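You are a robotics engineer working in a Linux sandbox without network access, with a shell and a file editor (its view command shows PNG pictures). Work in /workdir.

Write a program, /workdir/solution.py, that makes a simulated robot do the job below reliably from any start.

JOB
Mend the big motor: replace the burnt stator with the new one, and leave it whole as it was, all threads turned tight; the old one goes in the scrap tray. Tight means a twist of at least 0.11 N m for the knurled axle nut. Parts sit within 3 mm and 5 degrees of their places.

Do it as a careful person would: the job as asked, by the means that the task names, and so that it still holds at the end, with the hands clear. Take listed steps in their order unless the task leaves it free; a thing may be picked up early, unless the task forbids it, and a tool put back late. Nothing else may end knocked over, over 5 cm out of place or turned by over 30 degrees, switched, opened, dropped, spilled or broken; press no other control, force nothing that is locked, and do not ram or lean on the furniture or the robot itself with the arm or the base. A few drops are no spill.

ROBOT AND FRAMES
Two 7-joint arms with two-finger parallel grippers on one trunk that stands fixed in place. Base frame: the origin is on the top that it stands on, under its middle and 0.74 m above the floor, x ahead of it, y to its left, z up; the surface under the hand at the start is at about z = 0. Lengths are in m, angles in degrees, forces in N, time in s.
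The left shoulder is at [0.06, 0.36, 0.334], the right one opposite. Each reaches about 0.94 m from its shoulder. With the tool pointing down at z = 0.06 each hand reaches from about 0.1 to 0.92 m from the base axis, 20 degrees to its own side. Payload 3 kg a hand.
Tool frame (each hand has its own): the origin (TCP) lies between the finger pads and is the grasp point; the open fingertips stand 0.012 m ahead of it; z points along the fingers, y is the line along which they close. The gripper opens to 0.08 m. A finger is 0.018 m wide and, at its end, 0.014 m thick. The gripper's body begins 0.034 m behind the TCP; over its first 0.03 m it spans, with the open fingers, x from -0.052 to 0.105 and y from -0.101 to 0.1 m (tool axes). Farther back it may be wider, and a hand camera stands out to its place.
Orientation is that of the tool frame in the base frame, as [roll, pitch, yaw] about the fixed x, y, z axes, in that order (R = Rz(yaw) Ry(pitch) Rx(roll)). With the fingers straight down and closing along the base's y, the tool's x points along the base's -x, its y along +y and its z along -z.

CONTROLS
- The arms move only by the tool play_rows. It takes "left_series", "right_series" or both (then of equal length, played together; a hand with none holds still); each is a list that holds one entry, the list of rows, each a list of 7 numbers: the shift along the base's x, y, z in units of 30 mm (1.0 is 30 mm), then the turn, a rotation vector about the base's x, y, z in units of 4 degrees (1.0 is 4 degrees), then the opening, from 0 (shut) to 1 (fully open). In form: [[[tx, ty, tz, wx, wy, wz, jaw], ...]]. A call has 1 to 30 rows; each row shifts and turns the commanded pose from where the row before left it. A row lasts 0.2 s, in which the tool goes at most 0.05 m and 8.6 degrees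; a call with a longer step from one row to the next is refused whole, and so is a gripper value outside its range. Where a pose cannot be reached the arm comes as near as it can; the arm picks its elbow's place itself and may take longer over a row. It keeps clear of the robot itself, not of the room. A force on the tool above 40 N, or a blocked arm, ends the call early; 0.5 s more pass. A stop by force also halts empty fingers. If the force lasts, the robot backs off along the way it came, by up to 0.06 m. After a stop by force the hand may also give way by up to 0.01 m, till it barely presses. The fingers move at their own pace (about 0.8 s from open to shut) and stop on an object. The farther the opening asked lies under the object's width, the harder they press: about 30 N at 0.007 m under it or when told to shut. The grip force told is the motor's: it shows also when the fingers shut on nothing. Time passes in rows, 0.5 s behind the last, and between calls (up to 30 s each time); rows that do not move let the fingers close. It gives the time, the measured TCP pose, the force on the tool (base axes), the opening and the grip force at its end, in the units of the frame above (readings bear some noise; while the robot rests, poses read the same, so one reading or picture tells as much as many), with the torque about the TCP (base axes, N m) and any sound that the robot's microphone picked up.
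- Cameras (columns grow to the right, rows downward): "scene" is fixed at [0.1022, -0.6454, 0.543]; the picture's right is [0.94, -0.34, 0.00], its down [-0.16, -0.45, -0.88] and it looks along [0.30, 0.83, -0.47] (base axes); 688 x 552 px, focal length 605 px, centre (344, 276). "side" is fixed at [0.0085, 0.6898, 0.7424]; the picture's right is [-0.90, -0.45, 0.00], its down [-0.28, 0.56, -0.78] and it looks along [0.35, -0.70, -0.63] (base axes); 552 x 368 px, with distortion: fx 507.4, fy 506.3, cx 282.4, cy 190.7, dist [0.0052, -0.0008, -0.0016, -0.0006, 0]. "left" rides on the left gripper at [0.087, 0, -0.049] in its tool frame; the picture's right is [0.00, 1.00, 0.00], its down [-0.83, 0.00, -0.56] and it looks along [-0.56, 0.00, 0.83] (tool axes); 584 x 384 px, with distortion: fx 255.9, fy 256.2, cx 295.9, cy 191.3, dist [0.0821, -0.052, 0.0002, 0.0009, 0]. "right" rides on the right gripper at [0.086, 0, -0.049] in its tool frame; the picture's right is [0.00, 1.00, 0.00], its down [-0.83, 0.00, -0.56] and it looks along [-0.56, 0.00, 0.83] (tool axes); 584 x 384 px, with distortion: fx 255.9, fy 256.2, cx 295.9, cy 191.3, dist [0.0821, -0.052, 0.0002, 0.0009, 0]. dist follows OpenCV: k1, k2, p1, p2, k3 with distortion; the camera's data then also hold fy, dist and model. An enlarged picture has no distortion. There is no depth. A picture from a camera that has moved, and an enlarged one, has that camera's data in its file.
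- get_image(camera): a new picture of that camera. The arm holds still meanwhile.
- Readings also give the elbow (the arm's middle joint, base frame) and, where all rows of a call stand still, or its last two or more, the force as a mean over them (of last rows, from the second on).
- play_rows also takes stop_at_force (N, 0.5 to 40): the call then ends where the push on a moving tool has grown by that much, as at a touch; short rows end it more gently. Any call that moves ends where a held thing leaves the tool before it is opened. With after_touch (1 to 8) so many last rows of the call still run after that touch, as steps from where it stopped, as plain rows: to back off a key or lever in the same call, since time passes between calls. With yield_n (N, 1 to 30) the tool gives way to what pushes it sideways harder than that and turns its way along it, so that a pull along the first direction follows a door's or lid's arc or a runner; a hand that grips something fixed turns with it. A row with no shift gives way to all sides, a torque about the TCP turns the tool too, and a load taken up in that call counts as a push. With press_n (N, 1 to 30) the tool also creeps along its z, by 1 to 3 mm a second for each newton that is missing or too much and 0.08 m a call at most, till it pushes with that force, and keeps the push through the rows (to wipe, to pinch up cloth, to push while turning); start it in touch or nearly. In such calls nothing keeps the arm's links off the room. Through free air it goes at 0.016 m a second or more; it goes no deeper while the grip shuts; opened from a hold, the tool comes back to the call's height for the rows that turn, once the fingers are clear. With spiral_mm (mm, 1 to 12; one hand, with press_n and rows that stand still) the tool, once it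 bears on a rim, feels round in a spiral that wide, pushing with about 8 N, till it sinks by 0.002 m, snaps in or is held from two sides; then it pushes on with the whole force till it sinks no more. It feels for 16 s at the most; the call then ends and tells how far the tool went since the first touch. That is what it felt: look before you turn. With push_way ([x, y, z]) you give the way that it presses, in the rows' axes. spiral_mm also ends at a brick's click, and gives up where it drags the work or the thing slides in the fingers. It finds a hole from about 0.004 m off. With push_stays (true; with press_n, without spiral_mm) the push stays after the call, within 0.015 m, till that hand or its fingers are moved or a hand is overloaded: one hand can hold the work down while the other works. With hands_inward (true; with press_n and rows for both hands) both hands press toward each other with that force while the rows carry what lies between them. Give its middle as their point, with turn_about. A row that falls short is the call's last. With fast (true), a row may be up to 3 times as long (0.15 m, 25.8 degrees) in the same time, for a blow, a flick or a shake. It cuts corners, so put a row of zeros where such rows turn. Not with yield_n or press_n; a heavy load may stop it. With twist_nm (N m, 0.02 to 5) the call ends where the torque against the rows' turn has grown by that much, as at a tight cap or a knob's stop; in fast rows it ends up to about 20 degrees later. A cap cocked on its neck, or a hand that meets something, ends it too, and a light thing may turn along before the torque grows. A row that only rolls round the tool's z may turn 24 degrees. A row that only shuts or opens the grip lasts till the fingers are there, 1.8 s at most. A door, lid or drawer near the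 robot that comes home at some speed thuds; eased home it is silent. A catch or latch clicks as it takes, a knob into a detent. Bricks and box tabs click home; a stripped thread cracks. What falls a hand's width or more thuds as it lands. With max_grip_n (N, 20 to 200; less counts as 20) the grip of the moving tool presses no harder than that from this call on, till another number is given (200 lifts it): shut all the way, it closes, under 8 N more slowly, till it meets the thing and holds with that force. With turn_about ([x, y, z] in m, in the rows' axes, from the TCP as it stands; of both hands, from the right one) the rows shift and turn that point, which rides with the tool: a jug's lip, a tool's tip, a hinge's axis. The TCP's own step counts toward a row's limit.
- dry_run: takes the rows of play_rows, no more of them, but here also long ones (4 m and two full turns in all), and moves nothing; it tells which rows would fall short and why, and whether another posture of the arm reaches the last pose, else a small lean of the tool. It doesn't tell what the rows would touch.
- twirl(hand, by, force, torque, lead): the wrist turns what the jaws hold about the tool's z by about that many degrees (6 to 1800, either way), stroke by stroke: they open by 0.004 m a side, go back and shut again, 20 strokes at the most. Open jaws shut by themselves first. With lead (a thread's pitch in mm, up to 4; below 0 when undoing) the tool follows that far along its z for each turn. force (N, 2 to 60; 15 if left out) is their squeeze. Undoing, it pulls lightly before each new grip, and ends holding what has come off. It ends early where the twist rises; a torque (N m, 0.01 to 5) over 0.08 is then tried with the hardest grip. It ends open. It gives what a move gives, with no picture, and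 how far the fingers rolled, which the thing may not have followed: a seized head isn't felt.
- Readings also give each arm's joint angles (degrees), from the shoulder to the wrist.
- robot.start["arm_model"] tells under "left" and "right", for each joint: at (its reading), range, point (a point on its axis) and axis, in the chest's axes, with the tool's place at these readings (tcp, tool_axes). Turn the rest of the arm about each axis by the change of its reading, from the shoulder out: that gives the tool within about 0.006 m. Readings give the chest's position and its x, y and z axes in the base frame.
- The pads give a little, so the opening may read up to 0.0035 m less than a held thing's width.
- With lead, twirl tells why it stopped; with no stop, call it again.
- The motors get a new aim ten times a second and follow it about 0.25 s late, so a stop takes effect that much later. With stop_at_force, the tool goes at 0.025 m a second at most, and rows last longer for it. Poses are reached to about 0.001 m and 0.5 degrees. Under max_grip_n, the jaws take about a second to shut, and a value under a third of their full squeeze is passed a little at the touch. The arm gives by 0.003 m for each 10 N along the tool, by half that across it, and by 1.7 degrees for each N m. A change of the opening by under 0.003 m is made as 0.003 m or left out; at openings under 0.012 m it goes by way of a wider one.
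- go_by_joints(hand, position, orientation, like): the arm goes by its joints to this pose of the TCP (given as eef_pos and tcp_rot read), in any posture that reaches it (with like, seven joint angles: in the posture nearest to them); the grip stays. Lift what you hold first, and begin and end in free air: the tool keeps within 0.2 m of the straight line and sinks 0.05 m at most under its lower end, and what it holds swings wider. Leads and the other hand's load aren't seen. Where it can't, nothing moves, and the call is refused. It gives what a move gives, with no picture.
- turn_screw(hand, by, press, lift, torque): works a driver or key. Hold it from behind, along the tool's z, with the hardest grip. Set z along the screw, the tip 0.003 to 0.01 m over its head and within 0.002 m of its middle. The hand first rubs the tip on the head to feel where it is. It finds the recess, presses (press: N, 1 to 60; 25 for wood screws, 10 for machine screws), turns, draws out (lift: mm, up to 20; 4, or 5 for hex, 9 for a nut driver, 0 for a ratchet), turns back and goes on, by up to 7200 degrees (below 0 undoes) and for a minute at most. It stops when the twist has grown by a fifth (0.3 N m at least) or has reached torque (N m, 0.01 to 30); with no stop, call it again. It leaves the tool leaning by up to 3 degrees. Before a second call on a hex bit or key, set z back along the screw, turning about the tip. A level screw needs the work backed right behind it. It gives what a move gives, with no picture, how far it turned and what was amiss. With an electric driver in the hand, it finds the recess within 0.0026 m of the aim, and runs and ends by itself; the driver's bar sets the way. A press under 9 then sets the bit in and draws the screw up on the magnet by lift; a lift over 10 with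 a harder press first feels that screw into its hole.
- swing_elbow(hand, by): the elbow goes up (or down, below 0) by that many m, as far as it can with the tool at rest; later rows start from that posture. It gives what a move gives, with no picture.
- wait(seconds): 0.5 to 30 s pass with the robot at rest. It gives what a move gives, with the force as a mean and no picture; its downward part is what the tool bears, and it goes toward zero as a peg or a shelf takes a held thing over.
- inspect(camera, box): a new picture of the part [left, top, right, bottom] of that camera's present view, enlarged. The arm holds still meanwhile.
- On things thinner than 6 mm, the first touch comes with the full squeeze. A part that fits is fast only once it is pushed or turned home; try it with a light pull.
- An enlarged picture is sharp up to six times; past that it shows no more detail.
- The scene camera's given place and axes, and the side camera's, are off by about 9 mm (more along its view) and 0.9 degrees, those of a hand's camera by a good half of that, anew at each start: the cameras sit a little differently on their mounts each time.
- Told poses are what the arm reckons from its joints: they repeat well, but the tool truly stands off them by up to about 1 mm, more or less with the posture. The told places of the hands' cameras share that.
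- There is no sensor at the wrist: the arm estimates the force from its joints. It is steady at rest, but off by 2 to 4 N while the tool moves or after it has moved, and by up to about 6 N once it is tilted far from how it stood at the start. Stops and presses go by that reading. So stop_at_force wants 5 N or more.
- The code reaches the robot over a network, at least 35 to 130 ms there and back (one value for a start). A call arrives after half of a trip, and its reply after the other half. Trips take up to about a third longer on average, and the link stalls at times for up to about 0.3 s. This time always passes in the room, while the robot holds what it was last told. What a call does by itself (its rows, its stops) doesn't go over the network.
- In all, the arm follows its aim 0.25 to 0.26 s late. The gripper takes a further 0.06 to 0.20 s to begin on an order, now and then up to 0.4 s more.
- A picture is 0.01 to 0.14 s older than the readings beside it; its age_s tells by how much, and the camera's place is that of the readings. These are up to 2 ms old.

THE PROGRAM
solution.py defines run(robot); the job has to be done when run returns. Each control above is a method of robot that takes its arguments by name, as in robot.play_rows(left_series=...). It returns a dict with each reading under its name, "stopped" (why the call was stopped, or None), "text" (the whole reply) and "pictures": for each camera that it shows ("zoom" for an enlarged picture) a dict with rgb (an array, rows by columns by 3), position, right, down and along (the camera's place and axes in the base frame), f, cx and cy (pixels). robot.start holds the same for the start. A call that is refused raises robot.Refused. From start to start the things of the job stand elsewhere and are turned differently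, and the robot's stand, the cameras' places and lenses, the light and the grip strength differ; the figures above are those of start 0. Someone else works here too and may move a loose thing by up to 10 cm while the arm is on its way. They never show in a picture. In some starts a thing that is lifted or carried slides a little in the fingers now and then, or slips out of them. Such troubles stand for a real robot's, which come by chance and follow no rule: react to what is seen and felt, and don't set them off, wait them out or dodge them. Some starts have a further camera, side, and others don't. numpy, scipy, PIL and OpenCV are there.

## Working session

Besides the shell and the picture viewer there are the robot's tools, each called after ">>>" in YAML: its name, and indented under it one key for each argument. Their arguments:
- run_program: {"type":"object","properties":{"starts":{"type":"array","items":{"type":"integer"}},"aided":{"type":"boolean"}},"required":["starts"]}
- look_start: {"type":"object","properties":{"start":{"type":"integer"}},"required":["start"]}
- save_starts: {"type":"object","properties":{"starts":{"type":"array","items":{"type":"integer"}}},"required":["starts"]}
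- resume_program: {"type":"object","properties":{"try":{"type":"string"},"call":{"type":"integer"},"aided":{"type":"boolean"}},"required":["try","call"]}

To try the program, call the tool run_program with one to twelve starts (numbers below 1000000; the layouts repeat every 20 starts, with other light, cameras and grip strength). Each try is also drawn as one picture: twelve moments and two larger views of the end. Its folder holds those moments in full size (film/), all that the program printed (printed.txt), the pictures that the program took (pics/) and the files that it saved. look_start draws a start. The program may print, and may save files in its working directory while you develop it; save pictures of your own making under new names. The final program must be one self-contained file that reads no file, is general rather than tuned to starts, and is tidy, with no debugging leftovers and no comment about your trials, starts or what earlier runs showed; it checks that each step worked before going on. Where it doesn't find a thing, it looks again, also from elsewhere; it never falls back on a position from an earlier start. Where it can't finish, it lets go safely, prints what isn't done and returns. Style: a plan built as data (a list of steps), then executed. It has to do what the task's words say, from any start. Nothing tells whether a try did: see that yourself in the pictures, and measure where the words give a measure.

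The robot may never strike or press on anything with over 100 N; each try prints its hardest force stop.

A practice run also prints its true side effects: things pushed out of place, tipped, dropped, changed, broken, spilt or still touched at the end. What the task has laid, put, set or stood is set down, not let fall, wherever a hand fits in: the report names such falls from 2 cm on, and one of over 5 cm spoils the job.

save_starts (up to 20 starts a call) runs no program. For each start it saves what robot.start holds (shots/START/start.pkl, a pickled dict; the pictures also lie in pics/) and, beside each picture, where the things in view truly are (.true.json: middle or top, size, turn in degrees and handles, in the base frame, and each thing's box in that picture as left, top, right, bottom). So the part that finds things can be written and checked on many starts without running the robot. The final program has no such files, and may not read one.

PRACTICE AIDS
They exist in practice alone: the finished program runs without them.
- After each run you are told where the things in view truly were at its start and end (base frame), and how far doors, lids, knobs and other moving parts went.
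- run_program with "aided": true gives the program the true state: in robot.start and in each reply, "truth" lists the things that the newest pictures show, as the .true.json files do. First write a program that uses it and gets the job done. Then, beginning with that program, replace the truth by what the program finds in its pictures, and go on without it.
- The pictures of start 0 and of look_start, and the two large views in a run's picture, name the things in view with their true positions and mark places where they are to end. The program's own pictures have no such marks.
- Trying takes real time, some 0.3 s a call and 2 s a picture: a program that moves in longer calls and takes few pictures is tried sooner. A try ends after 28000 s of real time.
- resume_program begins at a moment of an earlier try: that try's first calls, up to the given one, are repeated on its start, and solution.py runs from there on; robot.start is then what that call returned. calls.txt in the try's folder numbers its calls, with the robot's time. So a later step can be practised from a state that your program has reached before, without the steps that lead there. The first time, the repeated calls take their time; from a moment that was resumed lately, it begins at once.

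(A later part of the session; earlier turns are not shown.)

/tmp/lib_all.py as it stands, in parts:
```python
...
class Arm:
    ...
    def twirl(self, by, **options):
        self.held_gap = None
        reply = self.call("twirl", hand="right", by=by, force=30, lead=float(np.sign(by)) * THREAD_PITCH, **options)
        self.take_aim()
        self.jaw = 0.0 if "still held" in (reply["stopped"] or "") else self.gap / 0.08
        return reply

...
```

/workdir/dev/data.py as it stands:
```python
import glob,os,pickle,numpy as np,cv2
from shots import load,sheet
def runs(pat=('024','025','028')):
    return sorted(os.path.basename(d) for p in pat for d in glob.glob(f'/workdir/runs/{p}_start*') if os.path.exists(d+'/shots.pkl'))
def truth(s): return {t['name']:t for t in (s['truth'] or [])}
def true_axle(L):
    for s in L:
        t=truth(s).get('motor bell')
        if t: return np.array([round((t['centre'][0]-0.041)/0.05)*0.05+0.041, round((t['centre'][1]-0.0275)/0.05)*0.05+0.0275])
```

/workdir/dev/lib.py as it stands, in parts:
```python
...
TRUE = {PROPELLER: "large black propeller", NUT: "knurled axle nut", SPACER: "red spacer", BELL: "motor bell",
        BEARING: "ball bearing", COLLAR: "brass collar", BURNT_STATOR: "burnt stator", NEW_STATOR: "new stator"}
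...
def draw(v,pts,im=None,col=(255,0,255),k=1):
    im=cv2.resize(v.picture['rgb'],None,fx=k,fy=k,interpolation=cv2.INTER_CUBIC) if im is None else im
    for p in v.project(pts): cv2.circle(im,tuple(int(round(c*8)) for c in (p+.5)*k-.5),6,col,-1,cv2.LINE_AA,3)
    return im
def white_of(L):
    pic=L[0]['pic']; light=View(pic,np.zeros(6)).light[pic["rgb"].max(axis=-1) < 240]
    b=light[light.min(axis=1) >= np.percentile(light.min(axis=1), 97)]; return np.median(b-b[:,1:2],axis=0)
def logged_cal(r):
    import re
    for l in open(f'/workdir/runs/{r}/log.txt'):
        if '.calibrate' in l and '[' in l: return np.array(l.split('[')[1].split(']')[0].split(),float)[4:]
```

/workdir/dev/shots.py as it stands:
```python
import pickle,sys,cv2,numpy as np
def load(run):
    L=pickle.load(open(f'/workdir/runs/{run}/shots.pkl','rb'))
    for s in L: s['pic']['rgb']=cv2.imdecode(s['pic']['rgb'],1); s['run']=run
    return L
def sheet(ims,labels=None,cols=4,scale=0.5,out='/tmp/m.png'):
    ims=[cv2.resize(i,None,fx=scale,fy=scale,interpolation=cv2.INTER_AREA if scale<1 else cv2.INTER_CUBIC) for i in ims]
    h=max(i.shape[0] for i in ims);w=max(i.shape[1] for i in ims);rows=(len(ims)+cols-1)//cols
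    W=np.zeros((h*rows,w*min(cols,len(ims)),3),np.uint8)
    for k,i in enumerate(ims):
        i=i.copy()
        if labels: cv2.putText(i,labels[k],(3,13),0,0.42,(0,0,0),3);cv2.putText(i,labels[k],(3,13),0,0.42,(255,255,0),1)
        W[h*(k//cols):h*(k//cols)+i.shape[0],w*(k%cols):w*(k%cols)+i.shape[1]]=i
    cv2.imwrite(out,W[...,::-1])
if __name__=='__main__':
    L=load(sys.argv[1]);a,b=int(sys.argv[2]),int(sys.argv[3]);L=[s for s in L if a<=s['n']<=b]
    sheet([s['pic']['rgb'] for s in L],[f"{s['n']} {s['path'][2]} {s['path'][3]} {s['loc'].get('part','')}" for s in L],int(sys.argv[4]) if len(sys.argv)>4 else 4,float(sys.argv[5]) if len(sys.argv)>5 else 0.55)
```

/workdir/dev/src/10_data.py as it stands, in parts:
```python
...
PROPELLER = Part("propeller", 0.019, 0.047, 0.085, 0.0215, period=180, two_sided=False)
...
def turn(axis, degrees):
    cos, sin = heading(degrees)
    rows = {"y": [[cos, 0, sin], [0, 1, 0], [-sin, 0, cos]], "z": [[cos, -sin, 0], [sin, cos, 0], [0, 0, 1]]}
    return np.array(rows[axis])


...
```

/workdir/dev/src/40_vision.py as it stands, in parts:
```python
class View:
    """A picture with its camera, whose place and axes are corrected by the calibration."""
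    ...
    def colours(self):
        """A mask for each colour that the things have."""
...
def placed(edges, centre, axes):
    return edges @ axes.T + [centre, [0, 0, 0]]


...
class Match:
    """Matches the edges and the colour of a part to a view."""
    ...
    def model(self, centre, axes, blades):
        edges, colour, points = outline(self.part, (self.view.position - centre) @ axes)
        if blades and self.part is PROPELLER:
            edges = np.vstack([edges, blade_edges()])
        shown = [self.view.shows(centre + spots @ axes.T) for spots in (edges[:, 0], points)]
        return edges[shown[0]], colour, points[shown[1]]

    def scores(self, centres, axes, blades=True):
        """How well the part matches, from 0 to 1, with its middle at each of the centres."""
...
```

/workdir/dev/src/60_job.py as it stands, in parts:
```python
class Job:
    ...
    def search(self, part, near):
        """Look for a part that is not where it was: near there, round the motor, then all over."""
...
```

>>> run_program:
  starts: [41,42,46,47,54,57,43,45]
  aided: true

```text
start 41: the program ran to its end; ended at 861 s after 481 calls; force stops 0; side effects: none; picture: runs/030_start41/film.png
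truly, at the start (base frame, m): new stator middle [0.31, -0.095, 0.007], turned 17.0 degrees; motor bell middle [0.291, 0.078, 0.07], turned -90.0 degrees; large black propeller middle [0.291, 0.077, 0.108], turned -90.0 degrees; lift scrap top [0.173, -0.12, 0.004], turned -106.0 degrees; motor leaflet middle [0.59, -0.021, 0.133], turned -95.0 degrees
truly, at the end (base frame, m): new stator middle [0.291, 0.077, 0.056], turned 30.0 degrees; brass collar middle [0.291, 0.077, 0.067], turned -75.0 degrees; motor bell middle [0.292, 0.077, 0.07], turned -28.0 degrees; red spacer middle [0.29, 0.077, 0.092], turned -110.0 degrees; knurled axle nut middle [0.291, 0.077, 0.105], turned 153.0 degrees; large black propeller middle [0.377, 0.174, 0.024], turned -80.0 degrees; burnt stator middle [0.172, -0.12, 0.011], turned -108.0 degrees; lift scrap top [0.173, -0.12, 0.004], turned -106.0 degrees; scrap tray middle [0.173, -0.12, 0.014], turned -106.0 degrees; motor leaflet middle [0.59, -0.021, 0.133], turned -95.0 degrees
18 stopped: the nut is not tight
calls 481, pictures 76, real 356 s, cpu 17 s

start 42: the program ran to its end; ended at 636 s after 598 calls; force stops 1, the hardest at 46 N; side effects: none; picture: runs/030_start42/film.png
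truly, at the start (base frame, m): new stator middle [0.273, 0.089, 0.007], turned -86.0 degrees; motor bell middle [0.291, 0.228, 0.07], turned -90.0 degrees; large black propeller middle [0.291, 0.228, 0.108], turned -90.0 degrees; lift scrap top [0.368, 0.02, 0.004], turned -90.0 degrees; motor leaflet middle [0.491, 0.321, 0.133], turned -99.0 degrees; scrap tray middle [0.368, 0.02, 0.014], turned -90.0 degrees
truly, at the end (base frame, m): new stator middle [0.273, 0.089, 0.007], turned -86.0 degrees; motor bell middle [0.291, 0.227, 0.07], turned -90.0 degrees; red spacer middle [0.291, 0.227, 0.092], turned -90.0 degrees; knurled axle nut middle [0.291, 0.228, 0.105], turned -90.0 degrees; large black propeller middle [0.047, 0.121, 0.024], turned 176.0 degrees; lift scrap top [0.368, 0.02, 0.004], turned -90.0 degrees; scrap tray middle [0.368, 0.02, 0.014], turned -90.0 degrees
5 WRONG 86 new stator [-0.0808 -0.4919 17.3791] 0 0
5 WRONG 93 new stator [ 0.3014 -2.5874 20.1193] 0 0
6 MISSED 98 propeller 0
6 WRONG 104 propeller [ -0.0303 -10.488   18.508 ] 0 0
6 WRONG 105 propeller [ -0.0303 -10.488   18.1046] 0 0
6 WRONG 112 propeller [ -0.0303 -10.488   17.0241] 0 0
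6 WRONG 117 propeller [ -0.0303 -10.488   18.3206] 0 0
6 HANDWRONG 128 propeller [  9.3957   0.5317 -17.5332]
6 MISSED 134 propeller 0
calls 598, pictures 146, real 383 s, cpu 111 s

start 46: the program ran to its end; ended at 1192 s after 740 calls; force stops 0; side effects: none; picture: runs/030_start46/film.png
truly, at the start (base frame, m): new stator middle [0.098, -0.04, 0.007], turned -47.0 degrees; motor bell middle [0.191, 0.178, 0.07], turned -90.0 degrees; large black propeller middle [0.191, 0.178, 0.108], turned -90.0 degrees; lift scrap top [0.225, -0.014, 0.004], turned -84.0 degrees; motor leaflet middle [0.432, 0.133, 0.133], turned -81.0 degrees
truly, at the end (base frame, m): new stator middle [0.191, 0.177, 0.056], turned -29.0 degrees; motor bell middle [0.191, 0.177, 0.07], turned -88.0 degrees; knurled axle nut middle [0.191, 0.178, 0.105], turned -14.0 degrees; large black propeller middle [0.342, -0.161, 0.024], turned -160.0 degrees; burnt stator middle [0.226, -0.017, 0.011], turned -120.0 degrees; lift scrap top [0.225, -0.014, 0.004], turned -84.0 degrees; scrap tray middle [0.225, -0.014, 0.014], turned -84.0 degrees; motor leaflet middle [0.432, 0.133, 0.133], turned -81.0 degrees; main board middle [0.226, -0.392, 0.019], turned -2.0 degrees; transmitter face shell middle [0.281, -0.532, 0.019], turned -88.0 degrees
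5 WRONG 87 new stator [ 3.9215 -0.6041 16.8784] 28 0
6 HANDMISSED 108 propeller
19 HANDMISSED 405 propeller
19 HANDMISSED 411 propeller
19 HANDMISSED 426 propeller
19 HANDMISSED 432 propeller
19 HANDMISSED 448 propeller
19 HANDMISSED 454 propeller
19 HANDMISSED 469 propeller
calls 740, pictures 134, real 502 s, cpu 48 s

start 47: the program ran to its end; ended at 819 s after 441 calls; force stops 0; side effects: none; picture: runs/030_start47/film.png
truly, at the start (base frame, m): new stator middle [0.246, 0.2, 0.007], turned -68.0 degrees; motor bell middle [0.291, 0.078, 0.07], turned -90.0 degrees; large black propeller middle [0.291, 0.078, 0.108], turned -90.0 degrees; lift scrap top [0.291, -0.17, 0.004], turned 78.0 degrees; motor leaflet middle [0.561, 0.057, 0.133], turned -110.0 degrees; scrap tray middle [0.291, -0.17, 0.014], turned 78.0 degrees
truly, at the end (base frame, m): new stator middle [0.291, 0.078, 0.056], turned -27.0 degrees; motor bell middle [0.291, 0.077, 0.07], turned -92.0 degrees; large black propeller middle [0.291, 0.077, 0.108], turned -90.0 degrees; burnt stator middle [0.293, -0.171, 0.011], turned 168.0 degrees; lift scrap top [0.291, -0.17, 0.004], turned 78.0 degrees; scrap tray middle [0.291, -0.17, 0.014], turned 78.0 degrees; motor leaflet middle [0.561, 0.057, 0.133], turned -110.0 degrees; main board middle [0.326, -0.492, 0.019], turned -2.0 degrees
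calls 441, pictures 79, real 334 s, cpu 17 s

start 54: the program ran to its end; ended at 129 s after 174 calls; force stops 0; side effects: none; picture: runs/030_start54/film.png
truly, at the start (base frame, m): new stator middle [0.186, 0.064, 0.007], turned -61.0 degrees; motor bell middle [0.191, 0.228, 0.07], turned -90.0 degrees; large black propeller middle [0.191, 0.227, 0.108], turned -90.0 degrees; lift scrap top [0.237, -0.051, 0.004], turned -107.0 degrees; motor leaflet middle [0.412, 0.321, 0.133], turned -76.0 degrees
truly, at the end (base frame, m): new stator middle [0.186, 0.064, 0.007], turned -61.0 degrees; motor bell middle [0.191, 0.228, 0.07], turned -95.0 degrees; large black propeller middle [0.19, 0.228, 0.109], turned -135.0 degrees; burnt stator middle [0.191, 0.228, 0.056], turned -90.0 degrees; lift scrap top [0.237, -0.051, 0.004], turned -107.0 degrees; motor leaflet middle [0.412, 0.321, 0.133], turned -76.0 degrees; scrap tray middle [0.237, -0.051, 0.014], turned -107.0 degrees
5 WRONG 79 new stator [ 6.0668  1.4256 15.6049] 10 0
5 WRONG 85 new stator [ 0.4705 -3.7956 16.6094] 0 0
6 WRONG 90 propeller [ -1.9962 -10.6296  15.0353] 0 0
6 WRONG 95 propeller [ -1.6596 -10.936   16.0026] 0 0
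6 propeller: it slipped out of the fingers
6 WRONG 109 propeller [ 2.0793 -2.0417 12.6062] 0 0
6 WRONG 117 propeller [-0.9304 -2.1579 13.423 ] 0 0
6 WRONG 123 propeller [-7.6119 -7.2475 15.781 ] 0 0
6 stopped: the hand cannot get at the knurled nut
calls 174, pictures 27, real 79 s, cpu 13 s

start 57: the program ran to its end; ended at 794 s after 766 calls; force stops 0; side effects: none; picture: runs/030_start57/film.png
truly, at the start (base frame, m): new stator middle [0.124, 0.126, 0.007], turned -16.0 degrees; motor bell middle [0.291, 0.278, 0.07], turned -90.0 degrees; large black propeller middle [0.291, 0.278, 0.108], turned -90.0 degrees; lift scrap top [0.234, 0.033, 0.004], turned 158.0 degrees; motor leaflet middle [0.595, 0.194, 0.133], turned -90.0 degrees
truly, at the end (base frame, m): new stator middle [0.124, 0.126, 0.007], turned -16.0 degrees; motor bell middle [0.29, 0.277, 0.07], turned -90.0 degrees; red spacer middle [0.29, 0.277, 0.092], turned -90.0 degrees; knurled axle nut middle [0.291, 0.278, 0.105], turned -90.0 degrees; large black propeller middle [0.407, 0.09, 0.024], turned -80.0 degrees; lift scrap top [0.234, 0.033, 0.004], turned 158.0 degrees; motor leaflet middle [0.595, 0.194, 0.133], turned -90.0 degrees; scrap tray middle [0.234, 0.033, 0.014], turned 158.0 degrees
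5 WRONG 106 new stator [ 0.7858 -2.3433 14.5126] 0 0
5 WRONG 107 new stator [ 6.8115 -3.6997  5.5487] 17 0
5 WRONG 112 new stator [-3.3718 -1.3854 18.6385] 0 0
6 MISSED 118 propeller 0
6 WRONG 124 propeller [ -1.327  -10.2942  17.4999] 0 0
6 WRONG 125 propeller [ -1.327  -10.2942  16.9483] 0 0
6 WRONG 132 propeller [ -1.327  -10.2942  16.849 ] 0 0
6 WRONG 137 propeller [ -1.327  -10.2942  17.3452] 0 0
6 HANDWRONG 148 propeller [  8.6986   0.4408 -16.3825]
calls 766, pictures 182, real 485 s, cpu 161 s

start 43: the program ran to its end; ended at 829 s after 440 calls; force stops 0; side effects: none; picture: runs/030_start43/film.png
truly, at the start (base frame, m): new stator middle [0.183, -0.047, 0.007], turned -156.0 degrees; motor bell middle [0.241, 0.128, 0.07], turned -90.0 degrees; large black propeller middle [0.241, 0.127, 0.108], turned -90.0 degrees; lift scrap top [0.17, -0.157, 0.004], turned -78.0 degrees; motor leaflet middle [0.539, 0.212, 0.133], turned -96.0 degrees
truly, at the end (base frame, m): new stator middle [0.241, 0.128, 0.056], turned -176.0 degrees; motor bell middle [0.241, 0.127, 0.07], turned -175.0 degrees; large black propeller middle [0.241, 0.127, 0.108], turned -90.0 degrees; burnt stator middle [0.171, -0.157, 0.011], turned -148.0 degrees; lift scrap top [0.17, -0.157, 0.004], turned -78.0 degrees; scrap tray middle [0.17, -0.157, 0.014], turned -78.0 degrees; main board middle [0.276, -0.443, 0.019], turned -2.0 degrees
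calls 440, pictures 78, real 338 s, cpu 16 s

start 45: the program ran to its end; ended at 816 s after 738 calls; force stops 0; side effects: none; picture: runs/030_start45/film.png
truly, at the start (base frame, m): new stator middle [0.27, 0.046, 0.007], turned -170.0 degrees; motor bell middle [0.291, 0.178, 0.07], turned -90.0 degrees; large black propeller middle [0.291, 0.178, 0.108], turned -90.0 degrees; lift scrap top [0.254, -0.089, 0.004], turned -124.0 degrees; motor leaflet middle [0.494, 0.169, 0.133], turned -95.0 degrees
truly, at the end (base frame, m): new stator middle [0.27, 0.046, 0.007], turned -170.0 degrees; motor bell middle [0.291, 0.178, 0.07], turned -90.0 degrees; red spacer middle [0.291, 0.178, 0.092], turned -90.0 degrees; knurled axle nut middle [0.291, 0.178, 0.105], turned -90.0 degrees; large black propeller middle [0.146, 0.117, 0.024], turned -100.0 degrees; lift scrap top [0.254, -0.089, 0.004], turned -124.0 degrees; scrap tray middle [0.254, -0.089, 0.014], turned -124.0 degrees; motor leaflet middle [0.494, 0.169, 0.133], turned -95.0 degrees
5 WRONG 84 new stator [-1.7208  1.2414 15.9859] 0 0
5 WRONG 90 new stator [-0.2517 -1.4546 19.1153] 0 0
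6 MISSED 95 propeller 0
6 WRONG 101 propeller [-1.1222 -0.6503  7.1499] 180 0
6 WRONG 109 propeller [ 0.5953 -0.285   5.7519] 180 0
6 WRONG 114 propeller [  1.3733 -14.5615  12.9785] 0 0
6 WRONG 119 propeller [ 0.9937 -8.2328 17.4136] 0 0
6 WRONG 124 propeller [ 0.9937 -8.2328 17.954 ] 0 0
6 HANDWRONG 135 propeller [  7.6358   0.2867 -17.8134]
calls 738, pictures 178, real 465 s, cpu 135 s
```

```bash
cd /workdir/runs; for s in 41 42 43 45 46 47 54 57; do echo "== $s"; grep -E "\.(survey|locate|calibrate)" 030_start$s/log.txt | head -5 | sed -E 's/Place\(centre=array\(//g; s/, tip=0.0, mounted=False\)//g; s/ +/ /g' | cut -c1-170; done; grep -E "twist|twirl" 030_start41/log.txt | tail -14 | cut -c1-200
```

```text
== 41
 .survey 0.93301904 [ 0.49, -0.01, 0. ]), yaw=-6.0 [ 0.178, -0.122, 0. ]), yaw=75.0 [0.29 0.078 0. ] 0.7360000000000009
 .locate 0.86135274 [0.2865, 0.0775, 0. ]), yaw=3.0
 .locate 0.74573517 [0.289, 0.092, 0. ]), yaw=3.0
 .calibrate 6 0.7522727272727273 [ 0.2899 0.078 -0.1376 -0.1643 0.0031 0.006 -0.0071 0.0048 -0.0098 0.0068]
 .survey 0.9630156 [ 0.494, -0.01 , 0. ]), yaw=-6.0 [ 0.174, -0.118, 0. ]), yaw=75.0 [0.29 0.078 0. ] 0.7440000000000009
== 42
 .survey 0.9002416 [0.39 , 0.338, 0. ]), yaw=-8.0 [0.362, 0.026, 0. ]), yaw=85.0 [0.286 0.234 0. ] 0.7360000000000009
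 .locate 0.92369974 [0.2885, 0.232 , 0. ]), yaw=0.0
 .locate 0.7803614 [0.288, 0.224, 0. ]), yaw=-87.0
 .calibrate 6 0.42424242424242425 [ 0.291 0.2175 -89.6363 -1.0845 -0.0013 -0.0013 -0.0215 -0.0058 -0.0048 -0.0084]
 .survey 0.8387052 [0.394, 0.338, 0. ]), yaw=-8.0 [0.37 , 0.014, 0. ]), yaw=5.0 [0.286 0.23 0. ] 0.7680000000000009
== 43
 .survey 0.9210722 [0.446, 0.222, 0. ]), yaw=-6.0 [ 0.17 , -0.158, 0. ]), yaw=-80.0 [0.246 0.126 0. ] 0.7040000000000008
 .locate 0.78225696 [0.2365, 0.1255, 0. ]), yaw=-3.0
 .locate 0.71736825 [0.2285, 0.1295, 0. ]), yaw=-72.0
 .calibrate 6 0.6166666666666667 [ 0.2406 0.1276 -83.4634 0.2148 0.001 -0.0018 0.0061 -0.0035 0.0038 -0.0069]
 .survey 0.9227689 [0.442, 0.222, 0. ]), yaw=-6.0 [ 0.174, -0.158, 0. ]), yaw=-80.0 [0.242 0.13 0. ] 0.6960000000000008
== 45
 .survey 0.9320334 [0.406, 0.178, 0. ]), yaw=-4.0 [ 0.262, -0.086, 0. ]), yaw=55.0 [0.298 0.178 0. ] 0.7520000000000009
 .locate 0.770386 [0.2855, 0.17 , 0. ]), yaw=66.0
 .locate 0.73350114 [0.2835, 0.1665, 0. ]), yaw=69.0
 .calibrate 6 0.44393939393939397 [ 0.292 0.1698 90.0406 0.1206 0.0022 -0.0037 -0.0212 -0.0202 0.0169 0.0028]
 .survey 0.86713195 [0.398, 0.178, 0. ]), yaw=-4.0 [ 0.254, -0.082, 0. ]), yaw=-35.0 [0.29 0.182 0. ] 0.7600000000000009
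== 46
 .survey 0.92363495 [0.338, 0.118, 0. ]), yaw=8.0 [ 0.226, -0.018, 0. ]), yaw=-80.0 [0.19 0.174 0. ] 0.6480000000000008
 .locate 0.86596966 [0.191 , 0.1765, 0. ]), yaw=0.0
 .locate 0.69813955 [0.1785, 0.191 , 0. ]), yaw=21.0
 .calibrate 6 0.7265151515151516 [ 0.1905 0.1765 0.0563 0.064 0.0005 -0.0003 0.0024 -0.0031 0.0016 -0.0031]
 .survey 0.92203784 [0.338, 0.118, 0. ]), yaw=8.0 [ 0.226, -0.014, 0. ]), yaw=-80.0 [0.19 0.174 0. ] 0.6440000000000008
== 47
 .survey 0.93646806 [0.478, 0.09 , 0. ]), yaw=-20.0 [ 0.302, -0.17 , 0. ]), yaw=75.0 [0.302 0.074 0. ] 0.7480000000000009
 .locate 0.75209504 [0.2895, 0.0675, 0. ]), yaw=-18.0
 .locate 0.74716425 [0.2995, 0.0625, 0. ]), yaw=0.0
 .calibrate 6 0.8159090909090909 [ 0.2913 0.0767 0.1832 0.1844 0.0073 -0.001 -0.0109 -0.0075 0.0065 -0.0014]
 .survey 0.9549392 [0.47, 0.09, 0. ]), yaw=-20.0 [ 0.294, -0.17 , 0. ]), yaw=80.0 [0.29 0.078 0. ] 0.7480000000000009
== 54
 .survey 0.8335445 [0.314, 0.298, 0. ]), yaw=16.0 [ 0.23, -0.05, 0. ]), yaw=80.0 [0.186 0.234 0. ] 0.6480000000000008
 .locate 0.7819618 [0.1795, 0.247 , 0. ]), yaw=-66.0
 .locate 0.799902 [0.194, 0.245, 0. ]), yaw=-90.0
 .calibrate 4 0.42954545454545456 [ 0.1908 0.2347 -89.9639 -0.856 0.0002 -0.006 -0.0079 -0.0238 -0.0229 -0.0137]
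 .survey 0.806164 [0.322, 0.302, 0. ]), yaw=16.0 [ 0.238, -0.046, 0. ]), yaw=75.0 [0.194 0.234 0. ] 0.6800000000000008
== 57
 .survey 0.9512186 [0.506, 0.194, 0. ]), yaw=0.0 [0.238, 0.034, 0. ]), yaw=-25.0 [0.294 0.282 0. ] 0.7600000000000009
 .locate 0.92352885 [0.295, 0.283, 0. ]), yaw=0.0
 .locate 0.8155763 [0.293 , 0.2705, 0. ]), yaw=-90.0
 .calibrate 6 0.4068181818181818 [ 0.2897 0.2677 -89.8495 -0.8007 0.0064 -0.0035 -0.0118 -0.0073 -0.0056 -0.0155]
 .survey 0.91463834 [0.506, 0.198, 0. ]), yaw=0.0 [0.234, 0.03 , 0. ]), yaw=-15.0 [0.29 0.278 0. ] 0.7760000000000009
  .twirl None -921.0 [0.2906 0.0774 0.1149]
  .twirl None -900.0 [0.2905 0.0777 0.1186]
  .twirl it has come off its thread and is still held -360.0 [0.2906 0.0772 0.1239]
  .twirl None 1020.0 [0.2914 0.0773 0.1179]
  .twirl None 1080.0 [0.2912 0.0773 0.1126]
  .twirl the twist at the wrist rose to the torque asked for 42.0 [0.2911 0.0774 0.1141]
  twist on the nut: 0.12 N m
  twist on the nut: 0.07 N m
  twist on the nut: 0.07 N m
  twist on the nut: 0.08 N m
  twist on the nut: 0.04 N m
  twist on the nut: 0.04 N m
  twist on the nut: 0.10 N m
  twist on the nut: 0.11 N m
```

```bash
cd /workdir/runs; grep -n "twirl" 030_start41/trace.txt | tail -2 | cut -c1-330; grep -E "tighten" 030_start41/trace.txt | grep -v dry_run | sed -n 3,22p | sed -E 's/ q=.*//; s/ +/ /g' | cut -c1-210; grep -h "twist on" 0*/log.txt | awk '{printf "%s ",$5}'; grep -n -i "twirl" 030_start41/calls.txt | tail -1 | cut -c1-600
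```

```text
370: 370 t= 710.9 twirl     twirl<run_thread<mount<bring                 p=[0.2912, 0.0773, 0.1126] r=[-179.9, -0.1, 149.3] F=[-1.8, -0.4, 0.1] Mz=-0.06 gap=0.0326 g=0.1 q=[48, 14, 12, 138, -6, 28, 97]  
372: 372 t= 733.7 twirl     twirl<run_thread<mount<bring                 p=[0.2911, 0.0774, 0.1141] r=[180.0, -0.1, -24.0] F=[-0.9, 0.1, 0.5] Mz=0.23 gap=0.033 g=0.0 q=[17, 18, 42, 137, -25, 30, -75] the twist at the wrist rose to the torque asked for 
 386 t= 749.9 wait tighten<put_on<attempt<run p=[0.2913, 0.0787, 0.1131] r=[-179.9, 0.3, -101.4] F=[4.2, -0.4, 0.6] Mz=0.25 gap=0.0209 g=32.4
 387 t= 751.9 play_rows stand<set_gap<tighten<put_on p=[0.2913, 0.0786, 0.1131] r=[-179.9, 0.2, -101.4] F=[-1.1, -0.8, 0.5] Mz=0.12 gap=0.0389 g=0.0
 388 t= 753.0 wait tighten<put_on<attempt<run p=[0.2913, 0.0786, 0.1131] r=[-179.9, 0.2, -101.4] F=[-1.1, -0.8, 0.6] Mz=0.13 gap=0.0389 g=0.1
 389 t= 754.5 play_rows play<move<tighten<put_on p=[0.2896, 0.078, 0.1561] r=[-179.9, 0.3, -101.9] F=[-0.8, -1.2, -0.7] Mz=0.02 gap=0.0389 g=0.0
 397 t= 762.4 play_rows stand<set_gap<shut_on<tighten p=[0.2909, 0.0781, 0.1125] r=[-179.8, 0.1, -90.0] F=[3.0, 0.1, 2.0] Mz=-0.08 gap=0.0207 g=31.9
 398 t= 764.1 play_rows play<tighten<put_on<attempt p=[0.2911, 0.0786, 0.1125] r=[-179.7, 0.0, -101.8] F=[2.9, 0.5, -0.2] Mz=0.24 gap=0.0209 g=32.1
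 399 t= 765.2 wait tighten<put_on<attempt<run p=[0.2911, 0.0786, 0.1125] r=[-179.7, -0.1, -101.9] F=[2.7, 0.6, -0.2] Mz=0.2 gap=0.0209 g=32.1
 400 t= 766.9 play_rows stand<set_gap<tighten<put_on p=[0.2911, 0.0786, 0.1125] r=[-179.8, -0.1, -101.9] F=[-1.5, 0.2, -0.2] Mz=0.14 gap=0.0387 g=0.1
 401 t= 768.0 wait tighten<put_on<attempt<run p=[0.2911, 0.0786, 0.1125] r=[-179.8, -0.1, -101.9] F=[-1.4, 0.1, -0.2] Mz=0.13 gap=0.0387 g=0.1
 402 t= 769.5 play_rows play<move<tighten<put_on p=[0.2897, 0.0781, 0.1555] r=[-179.8, -0.1, -101.9] F=[-1.4, -0.6, 0.3] Mz=0.02 gap=0.0387 g=0.1
 410 t= 777.4 play_rows stand<set_gap<shut_on<tighten p=[0.2912, 0.0776, 0.1121] r=[-180.0, 0.2, -90.0] F=[2.0, -1.2, 0.3] Mz=0.16 gap=0.0207 g=31.5
 411 t= 779.1 play_rows play<tighten<put_on<attempt p=[0.2914, 0.0783, 0.1123] r=[-180.0, 0.1, -101.6] F=[2.4, -0.5, 0.5] Mz=0.13 gap=0.0209 g=32.2
 412 t= 780.2 wait tighten<put_on<attempt<run p=[0.2914, 0.0783, 0.1123] r=[179.9, 0.1, -101.7] F=[2.7, -0.4, 0.5] Mz=0.08 gap=0.0209 g=31.9
 413 t= 781.9 play_rows stand<set_gap<tighten<put_on p=[0.2914, 0.0783, 0.1123] r=[179.9, 0.1, -101.8] F=[-1.7, -0.7, 0.5] Mz=0.01 gap=0.0387 g=0.1
 414 t= 783.0 wait tighten<put_on<attempt<run p=[0.2914, 0.0783, 0.1122] r=[179.9, 0.1, -101.8] F=[-1.7, -0.8, 0.5] Mz=0.01 gap=0.0387 g=0.1
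 415 t= 784.5 play_rows play<move<tighten<put_on p=[0.2897, 0.0775, 0.1559] r=[179.9, 0.1, -101.8] F=[0.2, -0.6, -0.6] Mz=-0.01 gap=0.0387 g=0.1
 423 t= 792.4 play_rows stand<set_gap<shut_on<tighten p=[0.2913, 0.078, 0.1129] r=[180.0, 0.1, -89.9] F=[2.0, -0.2, 1.2] Mz=0.16 gap=0.0207 g=32.4
 424 t= 794.1 play_rows play<tighten<put_on<attempt p=[0.2913, 0.0786, 0.1129] r=[-180.0, 0.2, -102.0] F=[3.0, -0.6, -0.1] Mz=0.24 gap=0.0209 g=31.4
 425 t= 795.2 wait tighten<put_on<attempt<run p=[0.2913, 0.0786, 0.1129] r=[179.9, 0.2, -102.1] F=[2.8, -0.6, -0.1] Mz=0.14 gap=0.0209 g=31.9
 426 t= 796.9 play_rows stand<set_gap<tighten<put_on p=[0.2913, 0.0785, 0.1129] r=[179.9, 0.1, -102.1] F=[-1.2, -0.8, -0.1] Mz=0.08 gap=0.0387 g=0.0
0.15 0.17 0.19 0.16 0.18 0.17 0.38 0.17 0.15 0.21 0.24 0.18 0.19 0.19 0.12 0.07 0.07 0.08 0.04 0.04 0.10 0.11 0.26 0.16 0.35 372:372 733.7 s twirl
```

```bash
cd /workdir/runs; for s in 41 43 46 47; do echo "== $s"; grep -E "twirl (the|None)|twist on|\.place.*knurled.*True" 030_start$s/log.txt | tail -n +5 | sed -E 's/\(array.*True\)//; s/ +/ /g' | cut -c1-110 | tr '\n' '|' | sed -E 's/\.place|knurled nut|twist on the nut:|the twist at the wrist//g' | cut -c1-900; echo; done; python3 - <<'E'
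import sys; sys.path.insert(0,'/workdir/dev')
from data import *
L=load('030_start41')
for s in L:
    t=truth(s).get('knurled axle nut')
    if t and s['n']>370: print(s['n'],t); break
E
```

```text
== 41
 .twirl None 1080.0 [0.2912 0.0773 0.1126]| .twirl  rose to the torque asked for 42.0 [0.2911 0.0774 0.1141]|  375  ([0.291, 0.078, 0.105], 162.0, 0)|  380  ([0.291, 0.078, 0.105], 162.0, 0)|  0.12 N m|  394  ([0.291, 0.077, 0.105], 156.0, 0)|  0.07 N m|  407  ([0.291, 0.077, 0.105], 153.0, 0)|  0.07 N m|  420  ([0.291, 0.077, 0.105], 153.0, 0)|  0.08 N m|  433  ([0.291, 0.078, 0.105], 153.0, 0)|  0.04 N m|  446  ([0.291, 0.077, 0.105], 153.0, 0)|  0.04 N m|  459  ([0.291, 0.078, 0.105], 153.0, 0)|  0.10 N m|  472  ([0.291, 0.078, 0.105], 153.0, 0)|  0.11 N m|

== 43
 .twirl None 910.0 [0.2413 0.1274 0.115 ]| .twirl  rose to the torque asked for 223.0 [0.2411 0.1272 0.1118]|  373  ([0.241, 0.127, 0.105], -101.0, 0)|  377  ([0.241, 0.127, 0.105], -101.0, 0)|  0.26 N m|

== 46
 .twirl None 930.0 [0.1908 0.1774 0.115 ]| .twirl  rose to the torque asked for 347.0 [0.1908 0.1776 0.1139]|  381  ([0.191, 0.178, 0.105], -14.0, 0)|  386  ([0.191, 0.178, 0.105], -14.0, 0)|  0.16 N m|

== 47
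 .twirl None 900.0 [0.2906 0.078 0.114 ]| .twirl  rose to the torque asked for 219.0 [0.2915 0.0773 0.113 ]|  374  ([0.291, 0.078, 0.105], 165.0, 0)|  378  ([0.291, 0.078, 0.105], 165.0, 0)|  0.35 N m|

375 {'name': 'knurled axle nut', 'centre': [0.291, 0.078, 0.105], 'size': [0.022, 0.022, 0.012], 'yaw': 162.0, 'tilt': 0, 'foot_top_z': [0.099, 0.111]}
```

```bash
cd /workdir/dev; cat > t_tw.py <<'E'
from data import *
import re,sys
for r in runs(sys.argv[1].split(',')):
    T=[l for l in open(f'/workdir/runs/{r}/trace.txt') if 'tighten' in l and 'Mz=' in l]
    if not T: continue
    g=lambda l,k: float(re.search(k+r'=(\S+)',l).group(1))
    out=[]
    for i,l in enumerate(T):
        if ' play<tighten' in l and i+3<len(T):
            out.append(f"[{g(T[i-1],'Mz'):.2f} {g(l,'Mz'):.2f} {g(T[i+1],'Mz'):.2f} {g(T[i+3],'Mz'):.2f} g{g(l,' g'):.0f} {g(l,'gap')*1000:.1f}]")
    n0=int(T[0].split()[0]); ys=[]
    for s in load(r):
        t=truth(s).get('knurled axle nut')
        if t and s['n']>=n0-6 and (not ys or ys[-1]!=t['yaw']): ys.append(t['yaw'])
    print(r,' '.join(out[:8]),ys)
E
python3 t_tw.py 024,028,030
```

```text
028_start21 [0.09 0.38 0.33 0.15 g41 20.8] [161.0]
028_start22 [-0.01 0.26 0.23 0.06 g43 21.0] [-100.0]
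028_start24 [0.18 0.46 0.48 0.10 g42 20.9] [-106.0, -110.0]
028_start27 [-0.06 0.26 0.25 0.08 g38 20.8] [163.0, 156.0]
028_start28 [0.15 0.46 0.40 0.25 g36 20.7] [-172.0, -176.0]
028_start29 [0.06 0.20 0.19 -0.02 g37 20.8] [-156.0]
028_start30 [0.19 0.38 0.37 0.13 g39 20.8] [-108.0, -110.0]
028_start34 [-0.02 0.38 0.33 0.15 g39 21.1] [9.0, 3.0]
028_start35 [-0.10 0.10 0.06 -0.13 g36 21.0] [-106.0]
028_start37 [0.18 0.19 0.15 -0.04 g40 20.8] [-156.0, -159.0]
030_start41 [0.19 0.28 0.25 0.13 g32 20.9] [-0.08 0.24 0.20 0.13 g32 20.9] [0.16 0.13 0.08 0.01 g32 20.9] [0.16 0.24 0.14 0.06 g31 20.9] [0.03 0.28 0.22 0.18 g32 20.9] [0.25 0.23 0.14 0.10 g32 20.9] [0.15 0.16 0.10 0.00 g32 20.9] [0.14 0.16 0.10 -0.01 g32 20.9] [162.0, 156.0, 153.0]
030_start43 [-0.06 0.30 0.30 0.04 g41 21.1] [-101.0]
030_start46 [0.28 0.48 0.45 0.29 g36 20.9] [-14.0]
030_start47 [0.02 0.37 0.33 -0.02 g34 21.1] [165.0]
```

```bash
cd /workdir; cat > solution.py <<'E'
def run(robot):
    def yaw():
        r = robot.get_image(camera="right")
        return [t["yaw"] for t in r["truth"] if "knurled" in t["name"]]
    print(yaw())
    for torque in (0.03, 0.05, 0.08, 0.11, 0.15, 0.2, 0.3):
        r = robot.twirl(hand="right", by=120, force=30, torque=torque, lead=1.25)
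        print(torque, r["stopped"], r["fingers rolled"], r["right_eef_pos"][2], r["right_joint angles"][6], yaw())
    for per, n in ((2, 10), (8, 4), (20, 2)):
        robot.play_rows(right_series=[[[0, 0, 0, 0, 0, per / 4, 0.42]] * n])
        robot.play_rows(right_series=[[[0] * 7] * 3])
        a = robot.play_rows(right_series=[[[0, 0, 0, 0, 0, -per / 4, 0]] * n])
        b = robot.play_rows(right_series=[[[0] * 6 + [0.42]] * 3])
        print(per, a["stopped"], a["right_moment"][2], b["right_moment"][2], a["right_grip_force"], yaw())
E
```

```text
(no output)
```

>>> resume_program:
  try: "030_start41"
  call: 371
  aided: true

```text
start 41: the program ran to its end; ended at 842 s after 30 calls; force stops 0; side effects: none; picture: runs/031_start41/film.png
truly, at the start (base frame, m): new stator middle [0.31, -0.095, 0.007], turned 17.0 degrees; motor bell middle [0.291, 0.078, 0.07], turned -90.0 degrees; large black propeller middle [0.291, 0.077, 0.108], turned -90.0 degrees; lift scrap top [0.173, -0.12, 0.004], turned -106.0 degrees; motor leaflet middle [0.59, -0.021, 0.133], turned -95.0 degrees
truly, at the end (base frame, m): new stator middle [0.291, 0.077, 0.056], turned 30.0 degrees; motor bell middle [0.292, 0.077, 0.07], turned -28.0 degrees; red spacer middle [0.29, 0.077, 0.092], turned -110.0 degrees; knurled axle nut middle [0.291, 0.077, 0.105], turned 153.0 degrees; large black propeller middle [0.377, 0.174, 0.024], turned -80.0 degrees; burnt stator middle [0.172, -0.12, 0.011], turned -108.0 degrees; lift scrap top [0.173, -0.12, 0.004], turned -106.0 degrees; scrap tray middle [0.173, -0.12, 0.014], turned -106.0 degrees; motor leaflet middle [0.59, -0.021, 0.133], turned -95.0 degrees
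[-148.0]
0.03 the twist at the wrist rose to the torque asked for 14.0 0.1141 -2.2 [-161.0]
0.05 the twist at the wrist rose to the torque asked for 22.0 0.1139 21.7 [172.0]
0.08 the twist at the wrist rose to the torque asked for 1.0 0.1138 24.9 [167.0]
0.11 the twist at the wrist rose to the torque asked for 2.0 0.1137 26.7 [165.0]
0.15 the twist at the wrist rose to the torque asked for 2.0 0.1135 33.5 [159.0]
0.2 the twist at the wrist rose to the torque asked for 2.0 0.1133 42.3 [153.0]
0.3 None 120.0 0.1128 56.5 [153.0]
2 None 0.17 0.02 32.4 [153.0]
8 None 0.16 0.14 32.1 [153.0]
20 None -0.01 -0.02 31.8 [153.0]
```

```bash
cd /workdir/dev; grep -h "in_hand propeller" ../runs/030_start4[1367]/log.txt | cut -c1-90 | head -12; cat > t_p.py <<'E'
from lib import *
ims=[];lab=[]
for r in ('030_start46','030_start47'):
    L=load(r); w=white_of(L); cal=logged_cal(r)
    for s in [s for s in L if 'in_hand' in s['path'] and s['loc'].get('part')=='propeller'][:2]:
        v=View(s['pic'],cal,w); t=truth(s)[TRUE[PROPELLER]]; c=np.array([*t['centre'][:2],np.mean(t['foot_top_z'])]); ax=turn('z',t['yaw']+90)
        m=Match(v,PROPELLER,c); e,col,pts=m.model(c,ax,True)
        ims+= [draw(v,np.vstack([placed(e,c,ax)[:,0],c+pts@ax.T])), np.dstack([v.colours['table'],v.colours['grey'],v.colours['yellow']]).astype(np.uint8)*255]; lab+=[f"{r} {s['n']} {m.scores(c[None],ax)[0]:.2f} {m.scores(c[None],ax,False)[0]:.2f}",'']
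sheet(ims,lab,4,.62)
E
python3 t_p.py
```

```text
  .in_hand propeller 0.5 [-0.5192  0.6994  0.4764] [ 0.3 -0.4 -0.2]
  .in_hand propeller 0.39 [-0.9391  0.4408 -0.0087] [-1.  -0.8 -0.1]
  .in_hand propeller 0.39 [-0.668   0.7937  0.3734] [-1.5 -0.3  0.1]
  .in_hand propeller 0.41 [-0.56    0.4323 -0.0664] [-1.2 -0.   0. ]
  .in_hand propeller 0.32 [-0.0642 -0.9509 -0.8202] [-0.5  0.2 -0.2]
  .in_hand propeller 0.23 [ 1.6018 -1.0496 -1.0269] [-0.5 -0.2  0.1]
  .in_hand propeller 0.0 [ 0.6635 -0.85   -0.9009] [ -1.2  -0.2 -14.8]
  .in_hand propeller 0.24 [ 1.1075 -0.7693 -1.1324] [-0.6 -0.4  0. ]
  .in_hand propeller 0.29 [ 1.1786 -0.6256 -0.8965] [-0.7 -0.4 -0. ]
  .in_hand propeller 0.23 [ 0.9821 -0.5916 -1.2347] [-0.7 -0.4  0. ]
  .in_hand propeller 0.24 [ 0.5613 -0.3051 -0.2666] [-1.  -0.4  0. ]
  .in_hand propeller 0.27 [ 0.1984 -0.662  -0.5986] [-1.1 -0.   0. ]
```

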